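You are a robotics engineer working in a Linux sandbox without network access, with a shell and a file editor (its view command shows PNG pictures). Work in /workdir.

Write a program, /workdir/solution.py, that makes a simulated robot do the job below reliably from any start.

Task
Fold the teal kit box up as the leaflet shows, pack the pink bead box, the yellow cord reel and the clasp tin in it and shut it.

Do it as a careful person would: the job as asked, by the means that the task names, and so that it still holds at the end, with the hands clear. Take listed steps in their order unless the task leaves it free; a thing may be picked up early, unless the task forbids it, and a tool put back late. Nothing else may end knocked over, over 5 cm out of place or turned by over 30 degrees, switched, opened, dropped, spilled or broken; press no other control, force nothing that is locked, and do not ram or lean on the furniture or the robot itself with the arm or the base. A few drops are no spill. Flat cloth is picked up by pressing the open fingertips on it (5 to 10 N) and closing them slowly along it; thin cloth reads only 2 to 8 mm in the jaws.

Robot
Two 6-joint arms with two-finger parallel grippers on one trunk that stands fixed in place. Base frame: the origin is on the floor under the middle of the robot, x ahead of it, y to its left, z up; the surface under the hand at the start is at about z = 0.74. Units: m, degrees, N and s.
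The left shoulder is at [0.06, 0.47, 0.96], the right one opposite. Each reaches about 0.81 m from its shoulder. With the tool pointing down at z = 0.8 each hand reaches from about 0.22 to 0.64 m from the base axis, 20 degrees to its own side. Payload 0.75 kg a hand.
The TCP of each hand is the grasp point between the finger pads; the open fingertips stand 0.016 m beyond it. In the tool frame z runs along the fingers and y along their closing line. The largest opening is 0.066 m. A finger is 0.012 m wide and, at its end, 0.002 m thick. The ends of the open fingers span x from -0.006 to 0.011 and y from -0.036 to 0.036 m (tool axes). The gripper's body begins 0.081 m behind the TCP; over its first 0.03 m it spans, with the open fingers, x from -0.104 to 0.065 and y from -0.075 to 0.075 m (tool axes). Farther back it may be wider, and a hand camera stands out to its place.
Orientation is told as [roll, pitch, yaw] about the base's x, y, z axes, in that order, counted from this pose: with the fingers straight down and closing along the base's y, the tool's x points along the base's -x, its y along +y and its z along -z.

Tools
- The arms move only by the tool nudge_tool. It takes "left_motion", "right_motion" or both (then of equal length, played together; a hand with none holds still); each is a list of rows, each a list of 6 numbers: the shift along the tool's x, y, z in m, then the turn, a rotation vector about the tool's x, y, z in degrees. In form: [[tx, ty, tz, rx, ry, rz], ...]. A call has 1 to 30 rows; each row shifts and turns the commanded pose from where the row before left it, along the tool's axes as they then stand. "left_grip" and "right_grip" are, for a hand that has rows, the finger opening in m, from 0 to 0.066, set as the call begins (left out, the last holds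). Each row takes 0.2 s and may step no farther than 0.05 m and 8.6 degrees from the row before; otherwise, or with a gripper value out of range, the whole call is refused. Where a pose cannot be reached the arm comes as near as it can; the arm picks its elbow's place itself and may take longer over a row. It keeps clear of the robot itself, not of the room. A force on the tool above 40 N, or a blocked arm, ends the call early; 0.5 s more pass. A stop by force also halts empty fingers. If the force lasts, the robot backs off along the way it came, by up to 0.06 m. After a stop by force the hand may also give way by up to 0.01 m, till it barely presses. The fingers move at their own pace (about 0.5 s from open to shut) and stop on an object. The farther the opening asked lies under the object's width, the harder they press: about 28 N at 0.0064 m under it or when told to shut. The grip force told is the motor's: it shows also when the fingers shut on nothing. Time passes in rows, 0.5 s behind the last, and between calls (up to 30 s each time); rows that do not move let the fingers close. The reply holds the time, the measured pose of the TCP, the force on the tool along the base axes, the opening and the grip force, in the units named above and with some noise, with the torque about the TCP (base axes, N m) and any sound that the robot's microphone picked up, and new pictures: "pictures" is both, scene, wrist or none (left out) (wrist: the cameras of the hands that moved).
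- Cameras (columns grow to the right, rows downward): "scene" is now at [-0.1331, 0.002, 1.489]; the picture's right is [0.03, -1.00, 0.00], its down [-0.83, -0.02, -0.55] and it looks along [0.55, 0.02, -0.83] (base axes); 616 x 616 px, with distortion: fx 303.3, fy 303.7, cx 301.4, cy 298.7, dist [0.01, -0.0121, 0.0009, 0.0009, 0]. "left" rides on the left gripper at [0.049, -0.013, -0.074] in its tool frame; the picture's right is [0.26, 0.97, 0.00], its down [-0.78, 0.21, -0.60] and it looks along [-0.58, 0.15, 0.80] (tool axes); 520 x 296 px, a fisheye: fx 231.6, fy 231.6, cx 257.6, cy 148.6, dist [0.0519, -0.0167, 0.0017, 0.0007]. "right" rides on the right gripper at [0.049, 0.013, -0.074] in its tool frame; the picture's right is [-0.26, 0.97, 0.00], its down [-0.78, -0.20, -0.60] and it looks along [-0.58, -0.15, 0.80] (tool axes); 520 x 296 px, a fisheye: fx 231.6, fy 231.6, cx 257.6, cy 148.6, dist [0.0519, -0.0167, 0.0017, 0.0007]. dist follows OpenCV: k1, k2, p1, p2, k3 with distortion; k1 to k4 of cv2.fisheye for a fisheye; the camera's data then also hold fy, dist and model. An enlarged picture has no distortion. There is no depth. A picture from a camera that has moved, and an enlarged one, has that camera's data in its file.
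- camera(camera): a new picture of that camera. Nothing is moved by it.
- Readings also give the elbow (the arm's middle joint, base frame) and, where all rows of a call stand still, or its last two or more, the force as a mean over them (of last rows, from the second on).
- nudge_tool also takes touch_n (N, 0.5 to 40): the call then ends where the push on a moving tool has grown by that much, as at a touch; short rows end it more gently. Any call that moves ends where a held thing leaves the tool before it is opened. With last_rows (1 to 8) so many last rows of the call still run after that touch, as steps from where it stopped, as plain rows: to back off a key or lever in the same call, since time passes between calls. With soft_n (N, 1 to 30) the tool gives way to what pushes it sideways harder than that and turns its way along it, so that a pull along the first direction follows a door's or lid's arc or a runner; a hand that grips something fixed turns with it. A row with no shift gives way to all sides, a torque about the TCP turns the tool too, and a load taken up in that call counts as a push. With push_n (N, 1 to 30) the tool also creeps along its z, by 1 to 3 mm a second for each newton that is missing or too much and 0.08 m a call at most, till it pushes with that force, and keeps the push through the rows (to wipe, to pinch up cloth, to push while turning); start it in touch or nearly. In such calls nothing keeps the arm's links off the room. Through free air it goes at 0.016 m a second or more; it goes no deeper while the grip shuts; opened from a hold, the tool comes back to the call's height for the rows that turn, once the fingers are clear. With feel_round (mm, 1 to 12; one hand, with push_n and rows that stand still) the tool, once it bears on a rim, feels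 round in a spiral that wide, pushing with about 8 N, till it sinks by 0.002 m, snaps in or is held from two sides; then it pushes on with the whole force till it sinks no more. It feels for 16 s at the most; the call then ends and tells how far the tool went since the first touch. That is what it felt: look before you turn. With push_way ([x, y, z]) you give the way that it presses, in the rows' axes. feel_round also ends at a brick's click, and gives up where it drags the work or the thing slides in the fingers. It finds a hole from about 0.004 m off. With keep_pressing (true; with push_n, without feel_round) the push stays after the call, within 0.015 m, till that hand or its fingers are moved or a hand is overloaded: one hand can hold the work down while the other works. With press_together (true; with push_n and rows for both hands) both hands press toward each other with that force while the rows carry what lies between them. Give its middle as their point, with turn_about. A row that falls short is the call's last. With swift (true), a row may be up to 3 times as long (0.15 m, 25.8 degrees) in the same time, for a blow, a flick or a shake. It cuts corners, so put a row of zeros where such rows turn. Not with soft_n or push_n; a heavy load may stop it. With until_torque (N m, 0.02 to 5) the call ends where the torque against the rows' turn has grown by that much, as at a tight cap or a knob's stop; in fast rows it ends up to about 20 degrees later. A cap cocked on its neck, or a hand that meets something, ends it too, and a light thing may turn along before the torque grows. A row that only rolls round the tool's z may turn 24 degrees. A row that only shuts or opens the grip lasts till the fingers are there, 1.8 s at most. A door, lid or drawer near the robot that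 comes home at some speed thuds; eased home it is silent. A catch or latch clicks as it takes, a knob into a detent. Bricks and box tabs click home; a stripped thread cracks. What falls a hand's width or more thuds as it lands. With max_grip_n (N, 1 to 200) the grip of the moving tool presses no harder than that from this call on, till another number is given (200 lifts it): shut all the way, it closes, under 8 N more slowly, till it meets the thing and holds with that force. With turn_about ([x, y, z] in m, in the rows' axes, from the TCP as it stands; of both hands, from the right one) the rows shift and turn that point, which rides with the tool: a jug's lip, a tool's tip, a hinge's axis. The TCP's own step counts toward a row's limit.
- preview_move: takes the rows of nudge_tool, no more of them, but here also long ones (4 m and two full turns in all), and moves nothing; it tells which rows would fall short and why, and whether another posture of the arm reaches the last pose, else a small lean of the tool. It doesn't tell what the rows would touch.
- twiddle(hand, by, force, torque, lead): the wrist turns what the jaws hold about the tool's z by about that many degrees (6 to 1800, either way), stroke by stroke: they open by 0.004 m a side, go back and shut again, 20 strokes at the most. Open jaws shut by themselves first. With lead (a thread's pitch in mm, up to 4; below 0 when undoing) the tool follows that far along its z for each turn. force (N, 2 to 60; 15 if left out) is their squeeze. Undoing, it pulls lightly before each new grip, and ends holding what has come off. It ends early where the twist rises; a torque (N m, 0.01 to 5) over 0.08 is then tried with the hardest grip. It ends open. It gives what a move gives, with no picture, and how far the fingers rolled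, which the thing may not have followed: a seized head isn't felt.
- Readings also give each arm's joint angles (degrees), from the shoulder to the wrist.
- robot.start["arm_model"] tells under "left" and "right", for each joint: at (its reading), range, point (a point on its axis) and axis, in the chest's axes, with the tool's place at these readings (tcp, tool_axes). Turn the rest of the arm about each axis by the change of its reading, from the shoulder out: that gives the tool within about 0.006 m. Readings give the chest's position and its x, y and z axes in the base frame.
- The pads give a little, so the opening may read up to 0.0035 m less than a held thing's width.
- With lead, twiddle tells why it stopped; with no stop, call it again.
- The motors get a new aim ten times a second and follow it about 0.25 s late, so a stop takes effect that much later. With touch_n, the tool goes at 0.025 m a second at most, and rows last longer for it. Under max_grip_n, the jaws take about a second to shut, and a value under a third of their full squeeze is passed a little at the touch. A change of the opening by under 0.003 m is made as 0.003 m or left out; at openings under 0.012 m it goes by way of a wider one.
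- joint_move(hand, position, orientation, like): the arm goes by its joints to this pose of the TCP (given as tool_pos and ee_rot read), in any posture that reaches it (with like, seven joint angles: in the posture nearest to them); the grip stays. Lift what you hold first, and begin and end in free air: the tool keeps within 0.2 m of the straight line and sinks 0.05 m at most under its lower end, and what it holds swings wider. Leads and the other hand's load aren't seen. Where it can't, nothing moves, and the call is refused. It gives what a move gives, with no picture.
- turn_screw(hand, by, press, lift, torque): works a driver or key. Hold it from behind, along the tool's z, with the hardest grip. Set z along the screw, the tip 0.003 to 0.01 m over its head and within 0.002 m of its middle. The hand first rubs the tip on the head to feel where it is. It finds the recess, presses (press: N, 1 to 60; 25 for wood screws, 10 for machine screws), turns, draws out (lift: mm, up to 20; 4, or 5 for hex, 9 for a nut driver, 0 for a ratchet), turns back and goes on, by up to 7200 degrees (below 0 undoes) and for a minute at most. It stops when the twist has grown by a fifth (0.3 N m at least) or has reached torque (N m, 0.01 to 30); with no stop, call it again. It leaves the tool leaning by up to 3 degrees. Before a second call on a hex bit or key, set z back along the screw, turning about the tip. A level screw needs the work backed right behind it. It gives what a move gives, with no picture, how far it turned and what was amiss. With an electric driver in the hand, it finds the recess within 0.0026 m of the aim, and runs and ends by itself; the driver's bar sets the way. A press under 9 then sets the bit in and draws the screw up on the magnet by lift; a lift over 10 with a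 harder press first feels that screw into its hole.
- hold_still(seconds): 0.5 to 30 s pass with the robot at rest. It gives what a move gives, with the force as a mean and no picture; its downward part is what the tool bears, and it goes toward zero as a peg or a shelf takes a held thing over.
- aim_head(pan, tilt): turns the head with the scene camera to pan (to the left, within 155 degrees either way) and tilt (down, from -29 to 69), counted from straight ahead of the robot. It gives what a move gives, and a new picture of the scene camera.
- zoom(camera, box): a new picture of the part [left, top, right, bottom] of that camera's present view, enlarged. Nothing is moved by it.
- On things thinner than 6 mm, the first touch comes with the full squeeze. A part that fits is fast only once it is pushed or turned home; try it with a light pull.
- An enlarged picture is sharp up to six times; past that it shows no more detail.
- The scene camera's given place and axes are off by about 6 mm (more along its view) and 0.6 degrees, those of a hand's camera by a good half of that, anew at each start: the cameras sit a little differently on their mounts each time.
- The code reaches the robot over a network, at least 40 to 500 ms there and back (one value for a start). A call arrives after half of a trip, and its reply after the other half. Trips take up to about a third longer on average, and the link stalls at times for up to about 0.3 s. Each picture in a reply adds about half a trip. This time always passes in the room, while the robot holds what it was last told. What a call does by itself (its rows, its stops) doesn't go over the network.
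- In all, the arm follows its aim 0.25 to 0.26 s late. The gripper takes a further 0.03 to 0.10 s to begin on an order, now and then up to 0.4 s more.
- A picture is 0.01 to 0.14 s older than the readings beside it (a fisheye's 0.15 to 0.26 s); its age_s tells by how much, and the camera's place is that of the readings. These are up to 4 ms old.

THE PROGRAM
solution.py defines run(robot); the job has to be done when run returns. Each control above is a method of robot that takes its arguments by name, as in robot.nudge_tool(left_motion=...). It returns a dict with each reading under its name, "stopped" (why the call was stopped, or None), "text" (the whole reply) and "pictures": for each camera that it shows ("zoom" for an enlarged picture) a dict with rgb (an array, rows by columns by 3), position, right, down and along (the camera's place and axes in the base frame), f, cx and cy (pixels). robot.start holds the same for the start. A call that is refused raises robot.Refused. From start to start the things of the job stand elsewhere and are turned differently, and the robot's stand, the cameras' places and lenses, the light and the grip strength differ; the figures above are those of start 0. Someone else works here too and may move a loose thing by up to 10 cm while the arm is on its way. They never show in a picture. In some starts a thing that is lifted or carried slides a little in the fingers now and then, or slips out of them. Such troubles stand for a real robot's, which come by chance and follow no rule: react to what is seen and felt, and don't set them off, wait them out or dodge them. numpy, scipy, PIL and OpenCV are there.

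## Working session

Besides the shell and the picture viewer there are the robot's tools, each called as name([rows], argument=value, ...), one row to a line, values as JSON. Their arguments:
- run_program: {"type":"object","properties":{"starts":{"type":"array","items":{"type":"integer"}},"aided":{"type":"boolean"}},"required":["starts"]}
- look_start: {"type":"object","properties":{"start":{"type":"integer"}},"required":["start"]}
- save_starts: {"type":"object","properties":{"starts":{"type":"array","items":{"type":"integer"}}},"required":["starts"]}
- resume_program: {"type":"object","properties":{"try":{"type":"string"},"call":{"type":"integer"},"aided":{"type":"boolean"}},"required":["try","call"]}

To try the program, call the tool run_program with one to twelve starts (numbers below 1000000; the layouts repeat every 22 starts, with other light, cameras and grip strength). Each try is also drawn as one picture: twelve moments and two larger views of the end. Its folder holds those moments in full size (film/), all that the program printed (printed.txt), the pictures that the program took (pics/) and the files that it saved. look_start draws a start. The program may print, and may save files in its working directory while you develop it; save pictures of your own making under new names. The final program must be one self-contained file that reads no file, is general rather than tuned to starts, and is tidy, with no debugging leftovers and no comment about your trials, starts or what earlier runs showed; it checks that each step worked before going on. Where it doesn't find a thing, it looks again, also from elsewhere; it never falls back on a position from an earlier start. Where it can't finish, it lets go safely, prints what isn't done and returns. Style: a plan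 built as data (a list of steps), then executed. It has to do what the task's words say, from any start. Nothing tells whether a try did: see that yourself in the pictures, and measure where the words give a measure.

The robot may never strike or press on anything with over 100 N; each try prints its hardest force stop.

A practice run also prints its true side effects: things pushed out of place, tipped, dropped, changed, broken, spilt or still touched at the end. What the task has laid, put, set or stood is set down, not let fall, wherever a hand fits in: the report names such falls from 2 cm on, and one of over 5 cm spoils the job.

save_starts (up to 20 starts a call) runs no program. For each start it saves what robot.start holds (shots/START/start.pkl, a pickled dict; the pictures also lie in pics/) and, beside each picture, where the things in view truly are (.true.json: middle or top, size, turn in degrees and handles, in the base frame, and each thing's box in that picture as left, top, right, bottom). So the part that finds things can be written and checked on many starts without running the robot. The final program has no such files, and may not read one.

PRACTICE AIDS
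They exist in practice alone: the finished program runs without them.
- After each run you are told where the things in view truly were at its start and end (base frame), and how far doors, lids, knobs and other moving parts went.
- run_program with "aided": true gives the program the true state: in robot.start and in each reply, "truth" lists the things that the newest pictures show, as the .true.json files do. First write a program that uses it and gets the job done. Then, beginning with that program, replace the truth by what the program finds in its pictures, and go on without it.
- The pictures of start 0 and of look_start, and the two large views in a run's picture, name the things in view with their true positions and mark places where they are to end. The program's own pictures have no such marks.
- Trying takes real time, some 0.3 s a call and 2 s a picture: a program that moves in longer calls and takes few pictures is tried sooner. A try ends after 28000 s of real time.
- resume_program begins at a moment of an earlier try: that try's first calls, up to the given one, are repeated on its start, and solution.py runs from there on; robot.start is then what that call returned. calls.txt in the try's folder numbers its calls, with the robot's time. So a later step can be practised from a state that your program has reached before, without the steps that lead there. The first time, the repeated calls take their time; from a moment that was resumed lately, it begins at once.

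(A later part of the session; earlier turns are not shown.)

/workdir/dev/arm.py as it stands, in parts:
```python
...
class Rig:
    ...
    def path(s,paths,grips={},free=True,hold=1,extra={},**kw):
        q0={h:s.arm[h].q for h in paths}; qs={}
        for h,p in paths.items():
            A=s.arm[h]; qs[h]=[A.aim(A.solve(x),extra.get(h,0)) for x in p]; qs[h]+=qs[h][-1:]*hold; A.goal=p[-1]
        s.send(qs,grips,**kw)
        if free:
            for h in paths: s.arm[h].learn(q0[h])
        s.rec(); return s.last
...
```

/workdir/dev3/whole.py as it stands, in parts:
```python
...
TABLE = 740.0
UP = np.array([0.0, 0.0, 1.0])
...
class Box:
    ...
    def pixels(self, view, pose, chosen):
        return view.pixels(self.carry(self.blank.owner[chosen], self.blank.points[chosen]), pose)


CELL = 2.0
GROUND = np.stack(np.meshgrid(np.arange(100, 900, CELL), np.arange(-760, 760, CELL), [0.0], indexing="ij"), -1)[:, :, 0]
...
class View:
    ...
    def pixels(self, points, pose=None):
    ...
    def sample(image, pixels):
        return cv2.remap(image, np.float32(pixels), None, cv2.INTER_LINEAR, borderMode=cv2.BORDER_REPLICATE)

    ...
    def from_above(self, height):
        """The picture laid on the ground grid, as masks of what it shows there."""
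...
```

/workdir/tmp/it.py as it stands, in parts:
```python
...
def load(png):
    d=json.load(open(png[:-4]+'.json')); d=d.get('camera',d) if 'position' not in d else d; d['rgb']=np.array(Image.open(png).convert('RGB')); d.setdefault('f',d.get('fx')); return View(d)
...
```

```bash
cd /workdir && cat dev3/p7_pack.py dev3/p8_plan.py dev3/dbg.py; cat dev/s tmp/tipdraw.py
```

```text
# Places on the box's floor (ahead, to the left) and the fingers' closing direction there; the first takes the bead box.
SPOTS = [((-27, 27), 45), ((36, -22), 45), ((-28, -45), -31)]
# Rectangles about the box at home that the card and the hands sweep: its offset, half width, back and front.
WORK_AREAS = [(ASIDE[0], 160, -370, 220), (ASIDE[1], 160, -370, 220), (ASIDE[1], 55, -465, 345)]
RING = np.array([[cos(angle), sin(angle), 0] for angle in range(0, 360, 20)])
LIFTS = np.arange(14.0, 200, 8)


def obstacles(job, name):
    """Points on the box's raised edges and round the tops of the other things to pack."""
    points = [np.linspace(a, b, 12) for outline in job.box.outlines() for a, b in zip(outline, np.roll(outline, 1, 0))]
    for other, (place, turn) in job.items.items():
        if other != name:
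            length, width, height = ITEMS[other]
            rim = np.clip(RING * (1.3 if length > width else 1), -1, 1) * [length / 2, width / 2, 0]
            points.append(place + height * UP + rim @ rz(turn).T)
    points = np.vstack(points)
    return points[points[:, 2] > TABLE + 6]


def clearance(points, pose, opening=OPEN):
    """How far the nearest of these points lies outside the hand."""
    x, y, z = np.moveaxis((points - pose[0]) @ pose[1], -1, 0)
    back, beside = TIP_Z - z, abs(y) - opening / 2
    fingers = np.max([abs(x - TIP_X) - 5 - back / 3, -beside, beside - 2 - back / 3, -back], 0)
    body = np.max([x - 65, -105 - x, abs(y) - 78, 88 - back], 0)
    return np.minimum(fingers, body).min(-1, initial=99)


def grasp_pose(place, closing, lean, back=0):
    """The tool's pose that holds a thing standing at `place`, leaning about its closing direction."""
    axes = rz(closing - 90) @ ry(lean) @ DOWN_POSE
    return tip_pose(place + 11 * UP + (7 - back) * axes[:, 2], axes)


def route(name, points, corners, closing, lean, goal_closing):
    """The tool's poses that carry a thing along these corners, nowhere higher than the points demand."""
    length, width, _ = ITEMS[name]
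    twist = (goal_closing - closing + 180) % 360 - 180
    spots = [spot for a, b in zip(corners, corners[1:])
             for spot in np.linspace(a, b, int(np.linalg.norm(b - a) / 25 + 2))[:-1]] + corners[-1:]
    poses, lifts = [], []
    for spot, part in zip(spots, np.linspace(0, 1, len(spots))):
        poses.append(grasp_pose(spot, closing + part * twist, lean))
        under = points[np.linalg.norm((points - spot)[:, :2], axis=1) < 0.6 * length + 14, 2].max(initial=0)
        free = (clearance(points - LIFTS[:, None, None] * UP, poses[-1], width) > 10) & (spot[2] + LIFTS > under + 14)
        lifts.append(LIFTS[~free].max(initial=6) + 8)
    way = [(spot + lift * UP, axes) for (spot, axes), lift in zip(poses, ndimage.maximum_filter1d(lifts, 3))]
    return poses[:1] + way + poses[-1:]


def carrying(job, name, arm, closing, lean, goal, goal_closing):
    """The cost and the poses of the best way to the goal: straight, round the leaflet, or round the raised lid."""
    place, points, best = job.items[name][0], obstacles(job, name), (np.inf, None)
    detours = [[], [np.array([goal[0], place[1], TABLE])]]
    if job.box["back wall"] > 15 and job.box.local(place)[1] < -150:
        detours.append([job.box.at(130, y, 0) for y in (-335, -110) if y > job.box.local(place)[1]])
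    for detour in detours:
        poses = route(name, points, [place, *detour, goal], closing, lean, goal_closing)
        cost = max(0, strain(arm, poses) - 100) + sum(1 + (pose[0][2] - poses[0][0][2]) ** 2 / 1200 for pose in poses)
        if cost < best[0] and min(job.room(pose) for pose in poses) > 12:
            best = cost, poses
    return best


def best_way(job, name, goals):
    """The arm, closing direction, lean and goal that suit best. A goal is (place, closing directions or None, cost)."""
    (place, turn), points, (length, width, _) = job.items[name], obstacles(job, name), ITEMS[name]
    closings = np.arange(0, 360, 20) if length == width else turn + np.array([90, 270])
    options = []
    for arm, closing, lean in itertools.product(job.arms, closings, (0, 10, -10, 20, -20, 28, -28, 36, -36)):
        poses = [grasp_pose(place, closing, lean, back) for back in (0, 35, 70)]
        effort = strain(arm, poses) + 6 * abs(lean) + 4 * max(0, 45 - job.room(poses[0]))
        if effort == np.inf or job.room(poses[0]) < 12:
            continue
        effort += 40 * max(0, 12 - min(clearance(points, pose) for pose in poses))
        for goal, goal_closings, cost in goals:
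            for goal_closing in goal_closings or [closing]:
                finish = grasp_pose(goal, goal_closing, lean)
                cost_there = max(0, strain(arm, [finish]) - 100) + 40 * max(0, 5 - clearance(points, finish, width + 8))
                options.append((effort + cost + cost_there, (arm, closing, lean, goal, goal_closing)))
    feasible = []
    for cost, way in sorted((option for option in options if option[0] < np.inf), key=lambda option: option[0])[:80]:
        total = cost + carrying(job, name, *way)[0]
        feasible += [(total, way)] * int(total < np.inf)
        if len(feasible) == 12:
            break
    if not feasible:
        raise Trouble(f"no arm can take the {name} where it has to go")
    return min(feasible, key=lambda option: option[0])[1]


def move_item(job, name, goals):
    """Looks at a thing from close by till it is sure of its place, then carries it to the best of the goals."""
    length, width, _ = ITEMS[name]
    for _ in range(4):
        arm, closing, lean, goal, goal_closing = best_way(job, name, goals)
        place, turn = job.items[name]
        job.park(*(other for other in job.arms if other is not arm))
        job.approach(arm, grasp_pose(place, closing, lean, 65), OPEN)
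        if job.notice(job.eyes.wrist(arm), name):
            job.find_items(name)
            continue
        twist = (job.items[name][1] - turn + 90) % 180 - 90 if length > width else 0
        if np.linalg.norm(job.items[name][0] - place) < 15 and abs(twist) < 15:
            break
    else:
        raise Trouble(f"the {name} does not stay where it is seen")
    _, poses = carrying(job, name, arm, closing + twist, lean, goal, goal_closing)
    if not poses:
        raise Trouble(f"the {name} lies just out of reach")
    start, *way, finish = poses
    job.rig.settle(arm, grasp_pose(job.items[name][0], closing + twist, lean, 28))
    job.rig.move(arm, [start], step=6)
    if arm.pose()[0][2] > start[0][2] + 6:
        raise Trouble(f"a finger landed on the {name}")
    job.rig.move(arm, [start], rest=5, grip=0, max_grip_n=16)
    job.laden = arm
    for poses, step in ((way, 15), ([(finish[0] + 12 * UP, finish[1])], 12), ([finish], 4)):
        if not width - 9 < arm.opening < width + 9:
            raise Trouble(f"the {name} is not in the fingers")
        job.rig.move(arm, poses, step=step, turn=5, laden=True)
    job.laden = None
    job.rig.move(arm, [finish], rest=3, grip=arm.opening + 10)
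    job.rig.move(arm, way[-1:], step=10, rest=0)
    job.find_items(name)


def in_the_way(job, places, radius):
    """At which places a thing of this radius would meet the blank on its way home, or the hands at work there."""
    rims = (places[:, None] + radius * RING).reshape(-1, 3)
    met = np.zeros(len(rims), bool)
    for place in np.linspace(job.box.state[:3], job.home(1), 6)[1:]:
        met |= Box.blank.panel_at(job.box.placed(*place).local(rims)) >= 0
    for end, (aside, half, back, front) in itertools.product(ENDS, WORK_AREAS):
        x, y, _ = job.box.placed(*job.home(end, aside)).local(rims).T
        met |= (abs(x) < half) & (y > back) & (y < front)
    return met.reshape(len(places), -1).any(1)


def free_places(job, name):
    """Clear places on the table, out of the way and within easy reach, nearest to the thing first."""
    job.park(*job.arms)
    ground = job.eyes.table().from_above(0)
    free = cv2.morphologyEx(np.uint8(ground["table"]), cv2.MORPH_CLOSE, np.ones((5, 5)))
    room = CELL * ndimage.distance_transform_edt(free | ground["teal"])[::8, ::8]
    places = GROUND[::8, ::8][room > 54] + TABLE * UP
    reach = np.min([np.linalg.norm((places - arm.shoulder)[:, :2], axis=1) for arm in job.arms], 0)
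    places = places[~in_the_way(job, places, 0.6 * ITEMS[name][0] + 14) & (reach > 280) & (reach < 570) & (places[:, 0] > 290)]
    return sorted(places, key=lambda place: np.linalg.norm(place - job.items[name][0]))


def clear(job):
    """Sets the things to pack aside where they lie in the way of the folding."""
    job.find_items(*ITEMS)
    for name in ITEMS:
        radius = 0.6 * ITEMS[name][0]
        if in_the_way(job, job.items[name][0][None], radius)[0]:
            move_item(job, name, [(place, None, 5 * rank) for rank, place in enumerate(free_places(job, name)[:40:4])])
            if in_the_way(job, job.items[name][0][None], radius)[0]:
                raise Trouble(f"the {name} still lies in the way")


def is_packed(job, name):
    return (abs(job.box.local(job.items[name][0])[:2]) < 72).all()


def pack(job, name):
    job.find_items(name)
    if is_packed(job, name):
        return
    job.look()
    goals, square = [], (job.box.turn + 90) % 180 - 90
    for index, (offset, closing) in enumerate(SPOTS[:1] if name == "pink bead box" else SPOTS):
        place = job.box.at(0, -2, THICK) + rz(square) @ [*offset, 0]
        gap = min(np.linalg.norm(place - job.items[other][0]) for other in ITEMS if other != name)
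        goals.append((place, [square + closing, square + closing + 180],
                      30 * max(0, 55 - gap) + 100 * (index != list(ITEMS).index(name))))
    move_item(job, name, goals)
    if not is_packed(job, name):
        raise Trouble(f"the {name} is not in the box")
# What each step achieves, the function that does and checks it, and that function's arguments.
PLAN = [
    ("find and measure the blank", calibrate, ()),
    ("clear the work area", clear, ()),
    ("loosen the inner wall", crease, ("inner wall", "front_arm", (0, 139.5), INNER, 13, 160, 30)),
    ("fold the far side up", crease, ("far side", "front_arm", (HALF, 50), SIDE, 58)),
    ("fold the near side up", crease, ("near side", "front_arm", (-HALF, 50), SIDE, 76)),
    ("set the far side upright", set_far_side, ()),
    ("fold the front ears in", fold_ears, ("front", "front_arm", "back_arm", -110, 25)),
    ("fold the back ears in", fold_ears, ("back", "back_arm", "front_arm", 120, 15)),
    ("check that the work area is clear", clear, ()),
    ("fold the front wall up and lock the inner wall", roll_front, ()),
    ("fold the far wing up", crease, ("far wing", "back_arm", (82, -236), WING, 87.5, 161.5)),
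    ("fold the near wing up", crease, ("near wing", "back_arm", (-82, -236), WING, 87.5, 161.5)),
    ("fold the flap up", crease, ("flap", "back_arm", (0, -303), FLAP, 65, 135)),
    ("fold the back wall up", raise_back, ()),
    *((f"pack the {name}", pack, (name,)) for name in ITEMS),
    ("shut the lid", shut, ()),
]
ATTEMPTS = 4


def carry_out(job, title, step, arguments):
    """Does one step, starting afresh from a new look at the box when it goes wrong; tells whether it worked."""
    for attempt in range(ATTEMPTS):
        try:
            if attempt and step is not calibrate:
                job.find_box()
            step(job, *arguments)
            print("done:", title)
            return True
        except Trouble as trouble:
            print(f"trouble ({title}): {trouble}")
            job.let_go()
    return False


def run(robot):
    job = Job(robot)
    for index, step in enumerate(PLAN):
        if not carry_out(job, *step):
            print("not done:", "; ".join(title for title, _, _ in PLAN[index:]))
            return
"""dev wrapper: logs truth against estimates, saves the job's state before every step so that a resumed try goes on from there"""
import sys,pickle,glob,time,io,traceback,importlib; sys.path.insert(0,'/workdir/dev3')
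import whole as W
from whole import *
np.set_printoptions(precision=1,suppress=True,linewidth=200)
def log(*a):
    with open('log.txt','a') as f: print(*a,file=f)
W.print=lambda *a:log('##',*a)
SKIP=('t:','left_','right_','chest','head','left joints','right joints','stops so far','hardest')
S={'truth':None,'job':None}
PIV={'':(0,0),' right side':(-86.6,0),' left side':(86.6,0),' front wall':(0,86.6),' back wall':(0,-86.6)}
def short(n): return ''.join(w[0] for w in n.split()) if ' ' in n else n
def truth_box(T):
    T={t['name'][12:]:t for t in T if t['name'].startswith('teal kit box')}; k=[n for n in PIV if n in T]
    if len(k)<2: return None,{}
    X=np.array([PIV[n] for n in k]); Y=np.array([T[n].get('pivot',T[n]['centre'])[:2] for n in k])*1000
    x=X-X.mean(0); y=Y-Y.mean(0); yaw=atan((x[:,0]*y[:,1]-x[:,1]*y[:,0]).sum(),(x*y).sum()); c=Y.mean(0)-rz(yaw)[:2,:2]@X.mean(0)
    far,near=('left','right') if cos(yaw)>0 else ('right','left')
    return np.r_[c,yaw],{n.strip().replace(far,'far').replace(near,'near').replace('lid wing','wing').replace('lid flap','flap'):t['now'] for n,t in T.items() if 'now' in t}
class Spy:
    def __init__(s,robot): s.r=robot; s.start=robot.start; s.Refused=robot.Refused; s.t=robot.start['t']; s.last=robot.start
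    def __getattr__(s,name):
        f=getattr(s.r,name)
        def g(**k):
            r=f(**k)
            if 't' in r: s.t=r['t']; s.last=r
            if r.get('truth'):
                if name=='zoom' or not S['truth']: S['truth']=r['truth']
                else: S['truth']=list({t['name']:t for t in S['truth']+r['truth']}.values())
            if S.get('forces') and name=='nudge_tool': log('  #%d'%s.r._n,*[f"{h[0]} {1000*np.array(r[h+'_tool_pos'])} F{np.round(r[h+'_wrist_force'])}" for h in('left','right')])
            if name in('nudge_tool','joint_move'):
                for l in r['text'].split('\n'):
                    if l.strip() not in('','taken') and not l.startswith(SKIP) and 'so far' not in l and not l.startswith('picture'): log('    > #%d'%s.r._n,l[:130])
            return r
        return g
def report(tag,box,moved=()):
    rb=S['robot']; o=f"{tag} #{rb.r._n} {box.state[:3]}"; place,A=truth_box(S['truth'] or [])
    if place is not None: d=box.state[:3]-place; d[2]=(d[2]+180)%360-180; o+=f" err {d}"
    for n in NAMES[1:]:
        if n in moved or abs(box[n]-A.get(n,box[n]))>4: o+=f" {short(n)}={box[n]:.0f}"+(f"({A[n]:.0f})" if n in A else '')
    log(o)
def hook(owner,name,after):
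    f=getattr(owner,name)
    def g(*a,**k):
        r=f(*a,**k); after(r,*a,**k); return r
    setattr(owner,name,g)
_align=W.align
def align2(*a,**k):
    r=_align(*a,**k); S['fits']=r[2]; return r
W.align=align2
_track=W.Eyes.track
def track(e,box,moved,arm=None):
    S['views']=[]; t=time.time()
    try: r=_track(e,box,moved,arm)
    except Trouble: log('   track failed',S['fits']); raise
    finally:
        if S.get('keep'): pickle.dump((box.state,moved,[(np.uint8(v.raw),v.pose,v.focal,v.centre,v.fisheye) for v in S['views']],truth_box(S['truth'] or [])),open('tr_%04d.pkl'%S['robot'].r._n,'wb'))
    report('   look '+'/'.join('%.0f'%(100*f) for f in S['fits']),r,moved); return r
W.Eyes.track=track
hook(W.View,'__init__',lambda r,v,p:(setattr(v,'raw',p['rgb']),S.setdefault('views',[]).append(v)))
hook(W.Eyes,'find_box',lambda r,*a:report('   find',r[0]))
hook(W.Eyes,'calibrate',lambda r,*a:(report('   cal',r[0]),log('   fits',np.sort(r[1])[[0,7,14,-1]]*100,'bounds',S['job'].near,S['job'].foot,S['job'].ends)))
def items(r,job,view,*names):
    T={t['name']:t for t in S['truth'] or []}
    log('   items #%d'%S['robot'].r._n,*[f"{n.split()[-1]} "+('?' if n in r else f"{job.items[n][0][:2]}")+(f" err {job.items[n][0][:2]-1000*np.array(T[n]['centre'][:2])} z{1000*T[n]['centre'][2]-740:.0f}"+(f" {(job.items[n][1]-T[n]['yaw']+90)%180-90:.0f}deg" if 'bead' in n else '') if n in T and n in job.items else '') for n in names])
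hook(W.Job,'notice',items)
hook(W,'best_way',lambda r,*a:log('   way',r[0].name,np.r_[r[1:3]],r[3][:2],round(r[4])))
class P(pickle.Pickler):
    def persistent_id(s,o): return 'robot' if isinstance(o,Spy) else None
class U(pickle.Unpickler):
    def persistent_load(s,k): return S['robot']
def save(job,index):
    b=io.BytesIO(); reply=job.rig.reply; job.rig.reply=None; P(b).dump(job); job.rig.reply=reply; rb=S['robot']
    pickle.dump((rb.t,rb.last['left_tool_pos']+rb.last['right_tool_pos'],index,b.getvalue()),open('job_%04d.pkl'%rb.r._n,'wb'))
def restore(robot):
    p=robot.start['left_tool_pos']+robot.start['right_tool_pos']; best=None
    for f in sorted(glob.glob('/workdir/runs/*/job_*.pkl'))[::-1][:600]:
        t,q,i,b=pickle.load(open(f,'rb'))
        if abs(t-robot.start['t'])<1.1 and np.allclose(p,q,atol=3e-3): log('resumed',f); job=U(io.BytesIO(b)).load(); job.rig.__dict__.setdefault('squeezes',0); [a.__dict__.setdefault('pressing',None) for a in job.arms]; job.rig.take(robot.start); return job,i
    raise SystemExit('no state')
def main(robot,until=99,keep=True,first=None,before=None):
    rb=S['robot']=Spy(robot); S['keep']=keep; t0=time.time()
    try:
        job,i0=restore(robot) if robot.start['t']>0 else (W.Job(rb),0); S['job']=job
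        if before: before(job)
        for i,step in list(enumerate(W.PLAN))[i0 if first is None else first:until]:
            job.rig.take(rb.hold_still(seconds=.5)); save(job,i); log(f'=== {i} {step[0]} #{robot._n} t={rb.t:.0f} real={time.time()-t0:.0f}')
            if not W.carry_out(job,*step): log('GAVE UP'); break
        else: job.rig.take(rb.hold_still(seconds=.5)); save(job,i+1); log(f'=== end #{robot._n} t={rb.t:.0f} real={time.time()-t0:.0f}')
    except Exception as e: log('CRASH',[(f.name,f.lineno) for f in traceback.extract_tb(e.__traceback__)][1:],repr(e)[:200])
def verbose(keys,split=0):
    """log fingers, force and true angles after every Plane.go"""
    f=W.Plane.go
    def go(s,*pts,**k):
        parts=[pts] if not split or len(set(pts))==1 else [pts[i:i+split] for i in range(0,len(pts),split)]
        for p in parts:
            try: f(s,*p,**{**k,'pictures':'wrist'})
            finally:
                a=s.arm; w=a.opening; u=s.outward; g=lambda p:np.array([(p-s.origin)@u,p[2]-TABLE]); R=a.pose()[1]; A=truth_box(S['robot'].last.get('truth',[])+[t for t in S['truth'] if 'now' not in t or t['name'][12:] in PIV])[1]
                A={t['name'][13:]:t['now'] for t in S['robot'].last.get('truth',[]) if 'now' in t}
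                log(f"  #{S['robot'].r._n} aim {np.array(p[-1][:2])} f1={g(a.tip(s.flip*w/2))} f2={g(a.tip(-s.flip*w/2))} a={atan(R[:,2]@u,-R[2,2]):.0f} w={w:.0f} F={np.round([a.force@u,a.force[2]])}",' '.join(f'{short(n)}={A[n]:.0f}' for n in keys if n in A),*[g(1000*np.array(t['pivot'])) for t in S['robot'].last.get('truth',[]) if t['name']=='teal kit box '+keys[0]])
    W.Plane.go=go
def trace(keys,*inside):
    """log tip (box frame), force and true angles after every move made within these functions"""
    f=W.Rig.move
    def move(s,arm,*a,**k):
        if sys._getframe(1).f_code.co_name not in inside: return f(s,arm,*a,**k)
        try: f(s,arm,*a,**{**k,'pictures':'wrist'})
        finally:
            B=S['job'].box; A={t['name'][13:]:t['now'] for t in S['robot'].last.get('truth',[]) if 'now' in t}
            log(f"  #{S['robot'].r._n} tip {B.local(arm.tip())} w={arm.opening:.0f} F={np.round(arm.force@B.axes)}",' '.join(f'{short(n)}={A[n]:.0f}' for n in keys if n in A))
    W.Rig.move=move
hook(W,'misfit',lambda r,*a:log('   misfit %.3f'%r))
#!/usr/bin/env python3
# compact summary of run logs: dev/s <runprefix> [-v]
import sys,glob,re
for d in sorted(glob.glob('/workdir/runs/%s*'%sys.argv[1])):
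    try: L=open(d+'/log.txt').read().split('\n')
    except OSError: continue
    out=[]; cur=''; worst=0; base=None; end=''
    for l in L:
        if l.startswith('=== '):
            out.append(cur); m=re.match(r'=== (\S+)',l); cur=' |'+m[1]+':'; end=l[l.index('#'):]
        elif l.startswith('## trouble'): cur+=' !!'+l[l.index('):')+2:][:70]+'!!'
        elif l.startswith(('GAVE','CRASH')): cur+=' '+l[:300]
        elif l.startswith('    >'):
            t=l[6:]; cur+=' '+('clk' if 'click' in t else 'LEFT' if 'left the tool' in t else '<'+t[:70]+'>')
        elif l.startswith('   fits'): cur+=re.sub(r'\.\d*','',l[7:l.index('bounds')]).replace('  ',' ')
        elif l.startswith('   way'): cur+=' w'+l[7]
        elif l.startswith('   misfit'): cur+=' mf'+l[10:]
        elif l.startswith('   track failed'): cur+=' TF'
        elif l.startswith(('   look','   find','   cal')):
            m=re.search(r'err \[([^\]]*)\]',l)
            if m:
                e=[float(v) for v in m[1].split()]
                if l.startswith('   cal'): base=e; cur+=' e%.0f,%.0f'%tuple(e[:2])
                elif base and max(abs(a-b) for a,b in zip(e,base))>3: cur+=' E%.0f,%.0f,%.0f'%tuple(a-b for a,b in zip(e,base))
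            if l.startswith('   find') and base: cur+=' F'
            if '/' in l[:16] or '-v' in sys.argv:
                for n,a,b in re.findall(r'(\w+)=(-?\d+)(?:\((-?\d+)\))?',l): cur+=' '+(b if b and abs(int(a)-int(b))<4 else f'{n}{a}({b})' if b else a+'?')
    print(d.split('/')[-1],end+''.join(out+[cur]))
import sys,pickle,io; sys.path.insert(0,'/workdir/dev3')
import dbg; from dbg import *
import glob
def load(run,n):
    S['robot']=None
    t,q,i,b=pickle.load(open(glob.glob(f'/workdir/runs/{run}*/job_{n:04d}.pkl')[0],'rb')); return U(io.BytesIO(b)).load()
def views(run,n):
    st,moved,vs,tr=pickle.load(open(glob.glob(f'/workdir/runs/{run}*/tr_{n:04d}.pkl')[0],'rb')); out=[]
    for raw,pose,focal,centre,fish in vs:
        v=W.View.__new__(W.View); v.raw=raw; v.rgb=cv2.GaussianBlur(np.float32(raw),(0,0),.6); v.pose,v.focal,v.centre,v.fisheye=pose,focal,centre,fish; v.teal=np.maximum(v.rgb[...,1]-1.15*v.rgb[...,0],-5); out.append(v)
    return st,moved,out,tr
if __name__=='__main__':
    job=load('072_start1',965)
    for a in job.arms: print(a.name,np.round(a.cal,1))
    print('head',job.eyes.head)
    st,moved,vs,tr=views('073',10); v=vs[0]; B=Box(st); im=cv2.resize(v.raw[:,:,::-1],None,fx=4,fy=4,interpolation=cv2.INTER_CUBIC)
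    for p in (B.at(0,84.6,56),B.at(-5,84.6,56),B.at(5,84.6,56),B.at(0,88,56),B.at(0,79,56)):
        cv2.circle(im,tuple(np.int32((v.pixels(p)+.5)*4)),2,(0,0,255),-1)
    cv2.imwrite('tmp/a.png',im[1000:1500,2000:2464])
```

```bash
cd /workdir && ls runs | tail -12; tail -30 runs/077_start4/log.txt; ls runs/077_start4/pics | tail -30; cat dev/m.py; cat tmp/it.py
```

```text
072_start4
073_start1
074_start1
075_start1
076_start1
077_start0
077_start17
077_start19
077_start4
077_start5
077_start9
078_start0
   items #1069 tin ? err [6. 5.] z9
   items #1071 tin ? err [6. 5.] z9
   items #1074 tin ? err [6. 5.] z9
   items #1076 tin ? err [6. 5.] z9
   items #1078 tin ? err [6. 5.] z9
   items #1080 tin ? err [6. 5.] z9
## trouble (pack the clasp tin): the clasp tin is nowhere to be seen
   find #1085 [389.7  63.6   0.8] err [0.7 2.4 0.8] fw=95(90)
   items #1086 tin ? err [6. 5.] z9
   items #1088 tin ? err [6. 5.] z9
   items #1090 tin ? err [6. 5.] z9
   items #1092 tin ? err [6. 5.] z9
   items #1094 tin ? err [6. 5.] z9
   items #1097 tin ? err [6. 5.] z9
   items #1099 tin ? err [6. 5.] z9
   items #1101 tin ? err [6. 5.] z9
   items #1103 tin ? err [6. 5.] z9
## trouble (pack the clasp tin): the clasp tin is nowhere to be seen
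   find #1108 [389.7  63.6   0.8] err [0.7 2.4 0.8] fw=95(90)
   items #1109 tin ? err [6. 5.] z9
   items #1111 tin ? err [6. 5.] z9
   items #1113 tin ? err [6. 5.] z9
   items #1115 tin ? err [6. 5.] z9
   items #1117 tin ? err [6. 5.] z9
   items #1120 tin ? err [6. 5.] z9
   items #1122 tin ? err [6. 5.] z9
   items #1124 tin ? err [6. 5.] z9
   items #1126 tin ? err [6. 5.] z9
## trouble (pack the clasp tin): the clasp tin is nowhere to be seen
GAVE UP
902_zoom.json
902_zoom.png
903_right.json
903_right.png
923_zoom.json
923_zoom.png
924_right.json
924_right.png
947_zoom.json
947_zoom.png
948_right.json
948_right.png
950_zoom.json
950_zoom.png
968_zoom.json
968_zoom.png
969_zoom.json
969_zoom.png
972_zoom.json
972_zoom.png
973_right.json
973_right.png
983_zoom.json
983_zoom.png
984_right.json
984_right.png
995_zoom.json
995_zoom.png
996_right.json
996_right.png
#!/usr/bin/env python3
# montage of the newest run: m.py [pattern] [cols] [scale] [first] [count]
import sys,glob,cv2,numpy as np,os
d=os.environ.get('RUN') or sorted(glob.glob('/workdir/runs/*'))[-1]
if not os.path.isdir(d): d=glob.glob('/workdir/runs/%s*'%d)[0]
pat=sys.argv[1] if len(sys.argv)>1 else 'zoom'
cols=int(sys.argv[2]) if len(sys.argv)>2 else 3
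sc=float(sys.argv[3]) if len(sys.argv)>3 else 0.7
f=sorted(sum([glob.glob(d+'/pics/*%s*.png'%p) for p in pat.split(',')],[]))
if len(sys.argv)>4: f=f[int(sys.argv[4]):]
if len(sys.argv)>5: f=f[:int(sys.argv[5])]
ims=[]
for p in f:
    im=cv2.imread(p); im=cv2.resize(im,None,fx=sc,fy=sc,interpolation=cv2.INTER_AREA); cv2.putText(im,os.path.basename(p)[:-4],(4,16),0,.5,(0,255,255),1); ims.append(im)
H=max(i.shape[0] for i in ims);W=max(i.shape[1] for i in ims)
ims=[np.pad(i,((0,H-i.shape[0]),(0,W-i.shape[1]),(0,0))) for i in ims]
while len(ims)%cols: ims.append(ims[0]*0)
cv2.imwrite('/workdir/tmp/a.png',np.vstack([np.hstack(ims[i:i+cols]) for i in range(0,len(ims),cols)])); print(d,len(f))
import sys,json,glob,time; sys.path.insert(0,'/workdir/dev3')
from whole import *
from PIL import Image
np.set_printoptions(precision=0,suppress=True,linewidth=200)
def load(png):
    d=json.load(open(png[:-4]+'.json')); d=d.get('camera',d) if 'position' not in d else d; d['rgb']=np.array(Image.open(png).convert('RGB')); d.setdefault('f',d.get('fx')); return View(d)
if __name__=='__main__':
  if sys.argv[1]=='shots':
    for n in range(22):
      o=f'{n:2d} '
      for cam in ('scene','left','right'):
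        p=f'/workdir/shots/{n}/pics/000_{cam}.png'; T={t['name']:t for t in json.load(open(p[:-4]+'.true.json'))['things']}
        t=time.time(); f=find_items(load(p)); o+=f' | {cam[0]} '
        for k in ITEMS:
            if k in f and k in T: e=f[k][0][:2]-1000*np.array(T[k]['centre'][:2]); o+=f"{k.split()[-1][0]}{e}"+(f"{(f[k][1]-T[k]['yaw']+90)%180-90:.0f} " if 'bead' in k else ' ')
            elif k in f: o+=f"{k.split()[-1][0]}FALSE{f[k][0][:2]} "
            elif k in T: o+=f"{k.split()[-1][0]}- "
      print(o)
    print(time.time()-t)
  else:
    for p in sorted(glob.glob(f'/workdir/runs/{sys.argv[1]}*/pics/*.png')):
        if len(sys.argv)>2 and not any(a in p for a in sys.argv[2].split(',')): continue
        print(p.split('/')[-1],*[f"{k.split()[-1]}{v[0][:2]}{v[1]:.0f}" for k,v in find_items(load(p)).items()])
```

```bash
cd /workdir && grep -n -A14 "pack the clasp tin #" runs/077_start4/log.txt | head -30; RUN=077_start4 python3 dev/m.py 1031_,1032_,1033_,1034_,1035_,1036_,1037_,1038_,1039_,104 3 0.8 0 9; python3 tmp/it.py 077_start4 1031_,1032_,1033_,1034_,1035_,1036_,1037_,1038_,1039_,/104
```

```text
133:=== 16 pack the clasp tin #1030 t=1480 real=779
134-   items #1031 tin [ 472. -438.] err [6. 5.] z9
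135-   look 91 #1032 [389.8  63.6   0.8] err [0.8 2.4 0.8] fw=95(90)
136-   way right [100 -10] [362.4  16.2] 150
137-   items #1037 tin ? err [6. 5.] z9
138-   items #1040 tin ? err [6. 5.] z9
139-   items #1042 tin ? err [6. 5.] z9
140-   items #1044 tin ? err [6. 5.] z9
141-   items #1046 tin ? err [6. 5.] z9
142-   items #1048 tin ? err [6. 5.] z9
143-   items #1051 tin ? err [6. 5.] z9
144-   items #1053 tin ? err [6. 5.] z9
145-   items #1055 tin ? err [6. 5.] z9
146-   items #1057 tin ? err [6. 5.] z9
147-## trouble (pack the clasp tin): the clasp tin is nowhere to be seen
/workdir/runs/077_start4 3
1036_zoom.png
1037_right.png
1049_zoom.png
```

View /workdir/tmp/a.png

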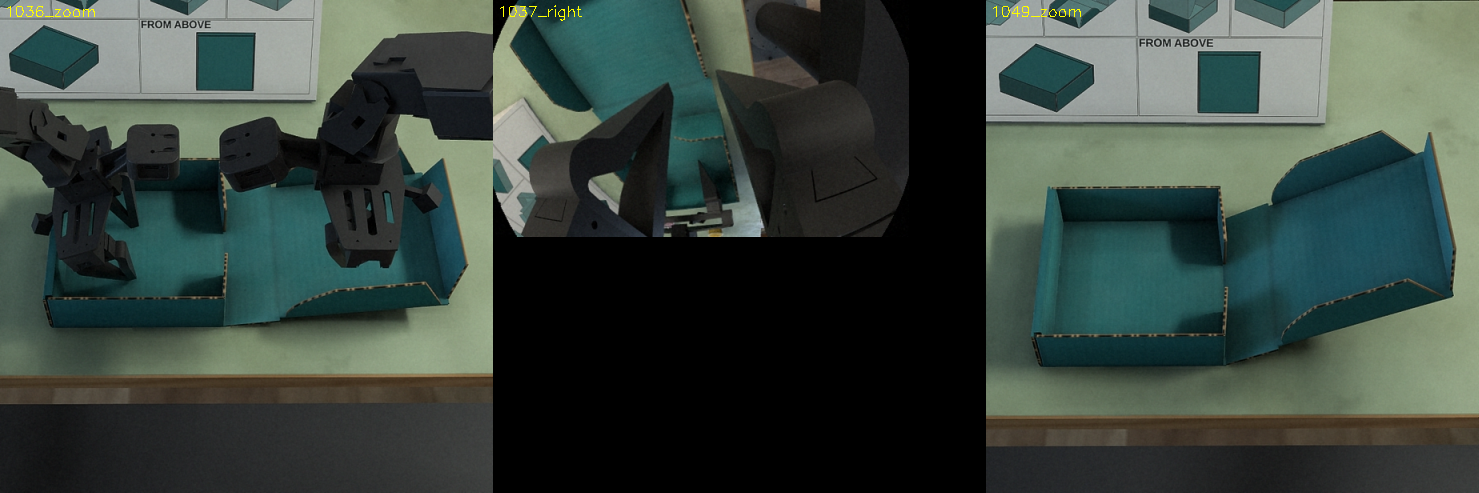

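```bash
cd /workdir && ls runs/077_start4/pics/*.png | sed 's/.*\///' | sort -n | tail -48 | tr '\n' ' '
```

```text
1074_zoom.png 1077_left.png 1092_zoom.png 1094_zoom.png 1095_zoom.png 1100_right.png 1103_zoom.png 1105_left.png 1107_left.png 1109_left.png 1111_left.png 1114_right.png 1116_right.png 1118_right.png 1120_right.png 1124_zoom.png 1125_zoom.png 1126_zoom.png 1128_left.png 1130_left.png 1132_left.png 1134_left.png 1137_right.png 1139_right.png 1142_right.png 1144_right.png 1148_zoom.png 1149_zoom.png 1150_zoom.png 1152_left.png 1154_left.png 1156_left.png 1158_left.png 1161_right.png 1163_right.png 1165_right.png 1167_right.png 1171_zoom.png 1172_zoom.png 1173_zoom.png 1175_left.png 1177_left.png 1179_left.png 1181_left.png 1184_right.png 1186_right.png 1188_right.png 1190_right.png 
```

```bash
cd /workdir && RUN=077_start4 python3 dev/m.py 1094_,1100_,1103_,1114_,1116_,1118_ 3 1; python3 tmp/it.py 077_start4 1094_,1100_,1103_,1114_,1116_,1118_
```

```text
/workdir/runs/077_start4 6
1094_zoom.png reel[432.  28.]0 box[368.  80.]132
1100_right.png
1103_zoom.png reel[430.  30.]0 box[368.  80.]132
1114_right.png reel[376. -10.]0
1116_right.png
1118_right.png
```

View /workdir/tmp/a.png

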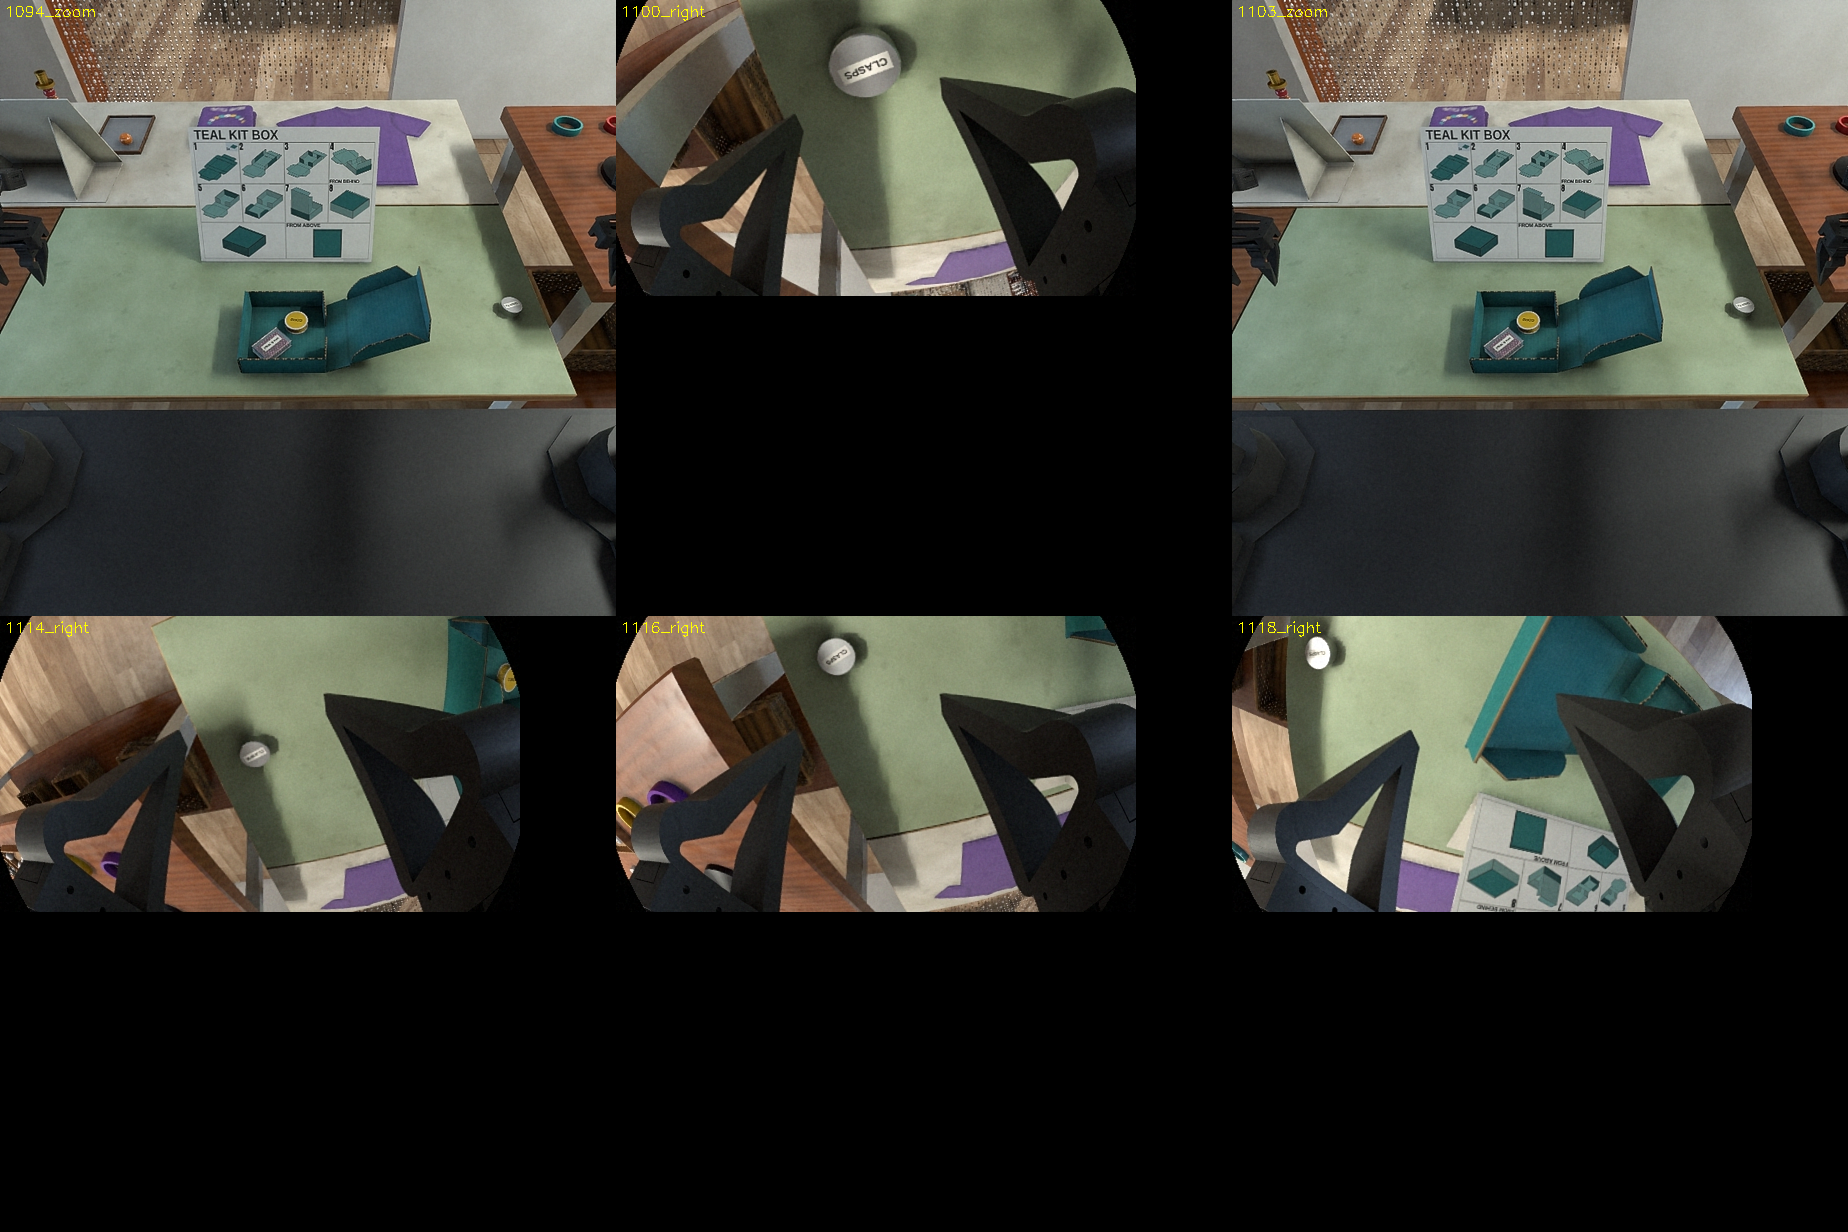

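```bash
cd /workdir && cat > tmp/mk.py <<'E'
import sys; sys.path.insert(0,'/workdir/tmp')
from it import *
def panel(p,c,half=45):
    v=load(p); t=v.from_above(19.5); i,j=np.int32((np.array(c)-GROUND[0,0,:2])/CELL); s=np.s_[max(i-half,0):i+half,max(j-half,0):j+half]
    rgb=v.sample(v.rgb,v.pixels(GROUND+(TABLE+19.5)*UP))[s]
    m=np.zeros_like(rgb); m[t['table'][s]]=(0,120,0); m[t['teal'][s]]=(0,200,200); m[t['other'][s]]=(255,255,255); m[t['yellow'][s]]=(255,255,0); m[t['pink'][s]]=(255,0,255)
    print(p[-14:],'tin rgb',rgb[half-7,half].round(),rgb[half+7,half].round(),'shadow',rgb[half,half+17].round(),rgb[half,half-17].round(),'table',rgb[half,half+40].round())
    return cv2.resize(np.uint8(np.hstack([rgb,m]))[:,:,::-1],None,fx=3,fy=3,interpolation=cv2.INTER_NEAREST)
if __name__=='__main__':
    cv2.imwrite('tmp/a.png',np.vstack([np.hstack([panel(f'runs/077_start4/pics/{n}.png',(466,-443)) for n in r]) for r in (('1094_zoom','1100_right'),('1114_right','1116_right'))]))
E
python3 tmp/mk.py
```

```text
/1094_zoom.png tin rgb [131. 135. 128.] [183. 184. 177.] shadow [65. 71. 57.] [54. 61. 46.] table [151. 166. 134.]
1100_right.png tin rgb [156. 154. 145.] [140. 140. 130.] shadow [148. 158. 123.] [64. 67. 51.] table [136. 146. 113.]
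1114_right.png tin rgb [180. 176. 165.] [82. 84. 73.] shadow [142. 151. 118.] [55. 57. 43.] table [144. 152. 119.]
1116_right.png tin rgb [214. 211. 198.] [167. 167. 156.] shadow [141. 151. 119.] [57. 59. 50.] table [140. 150. 117.]
```

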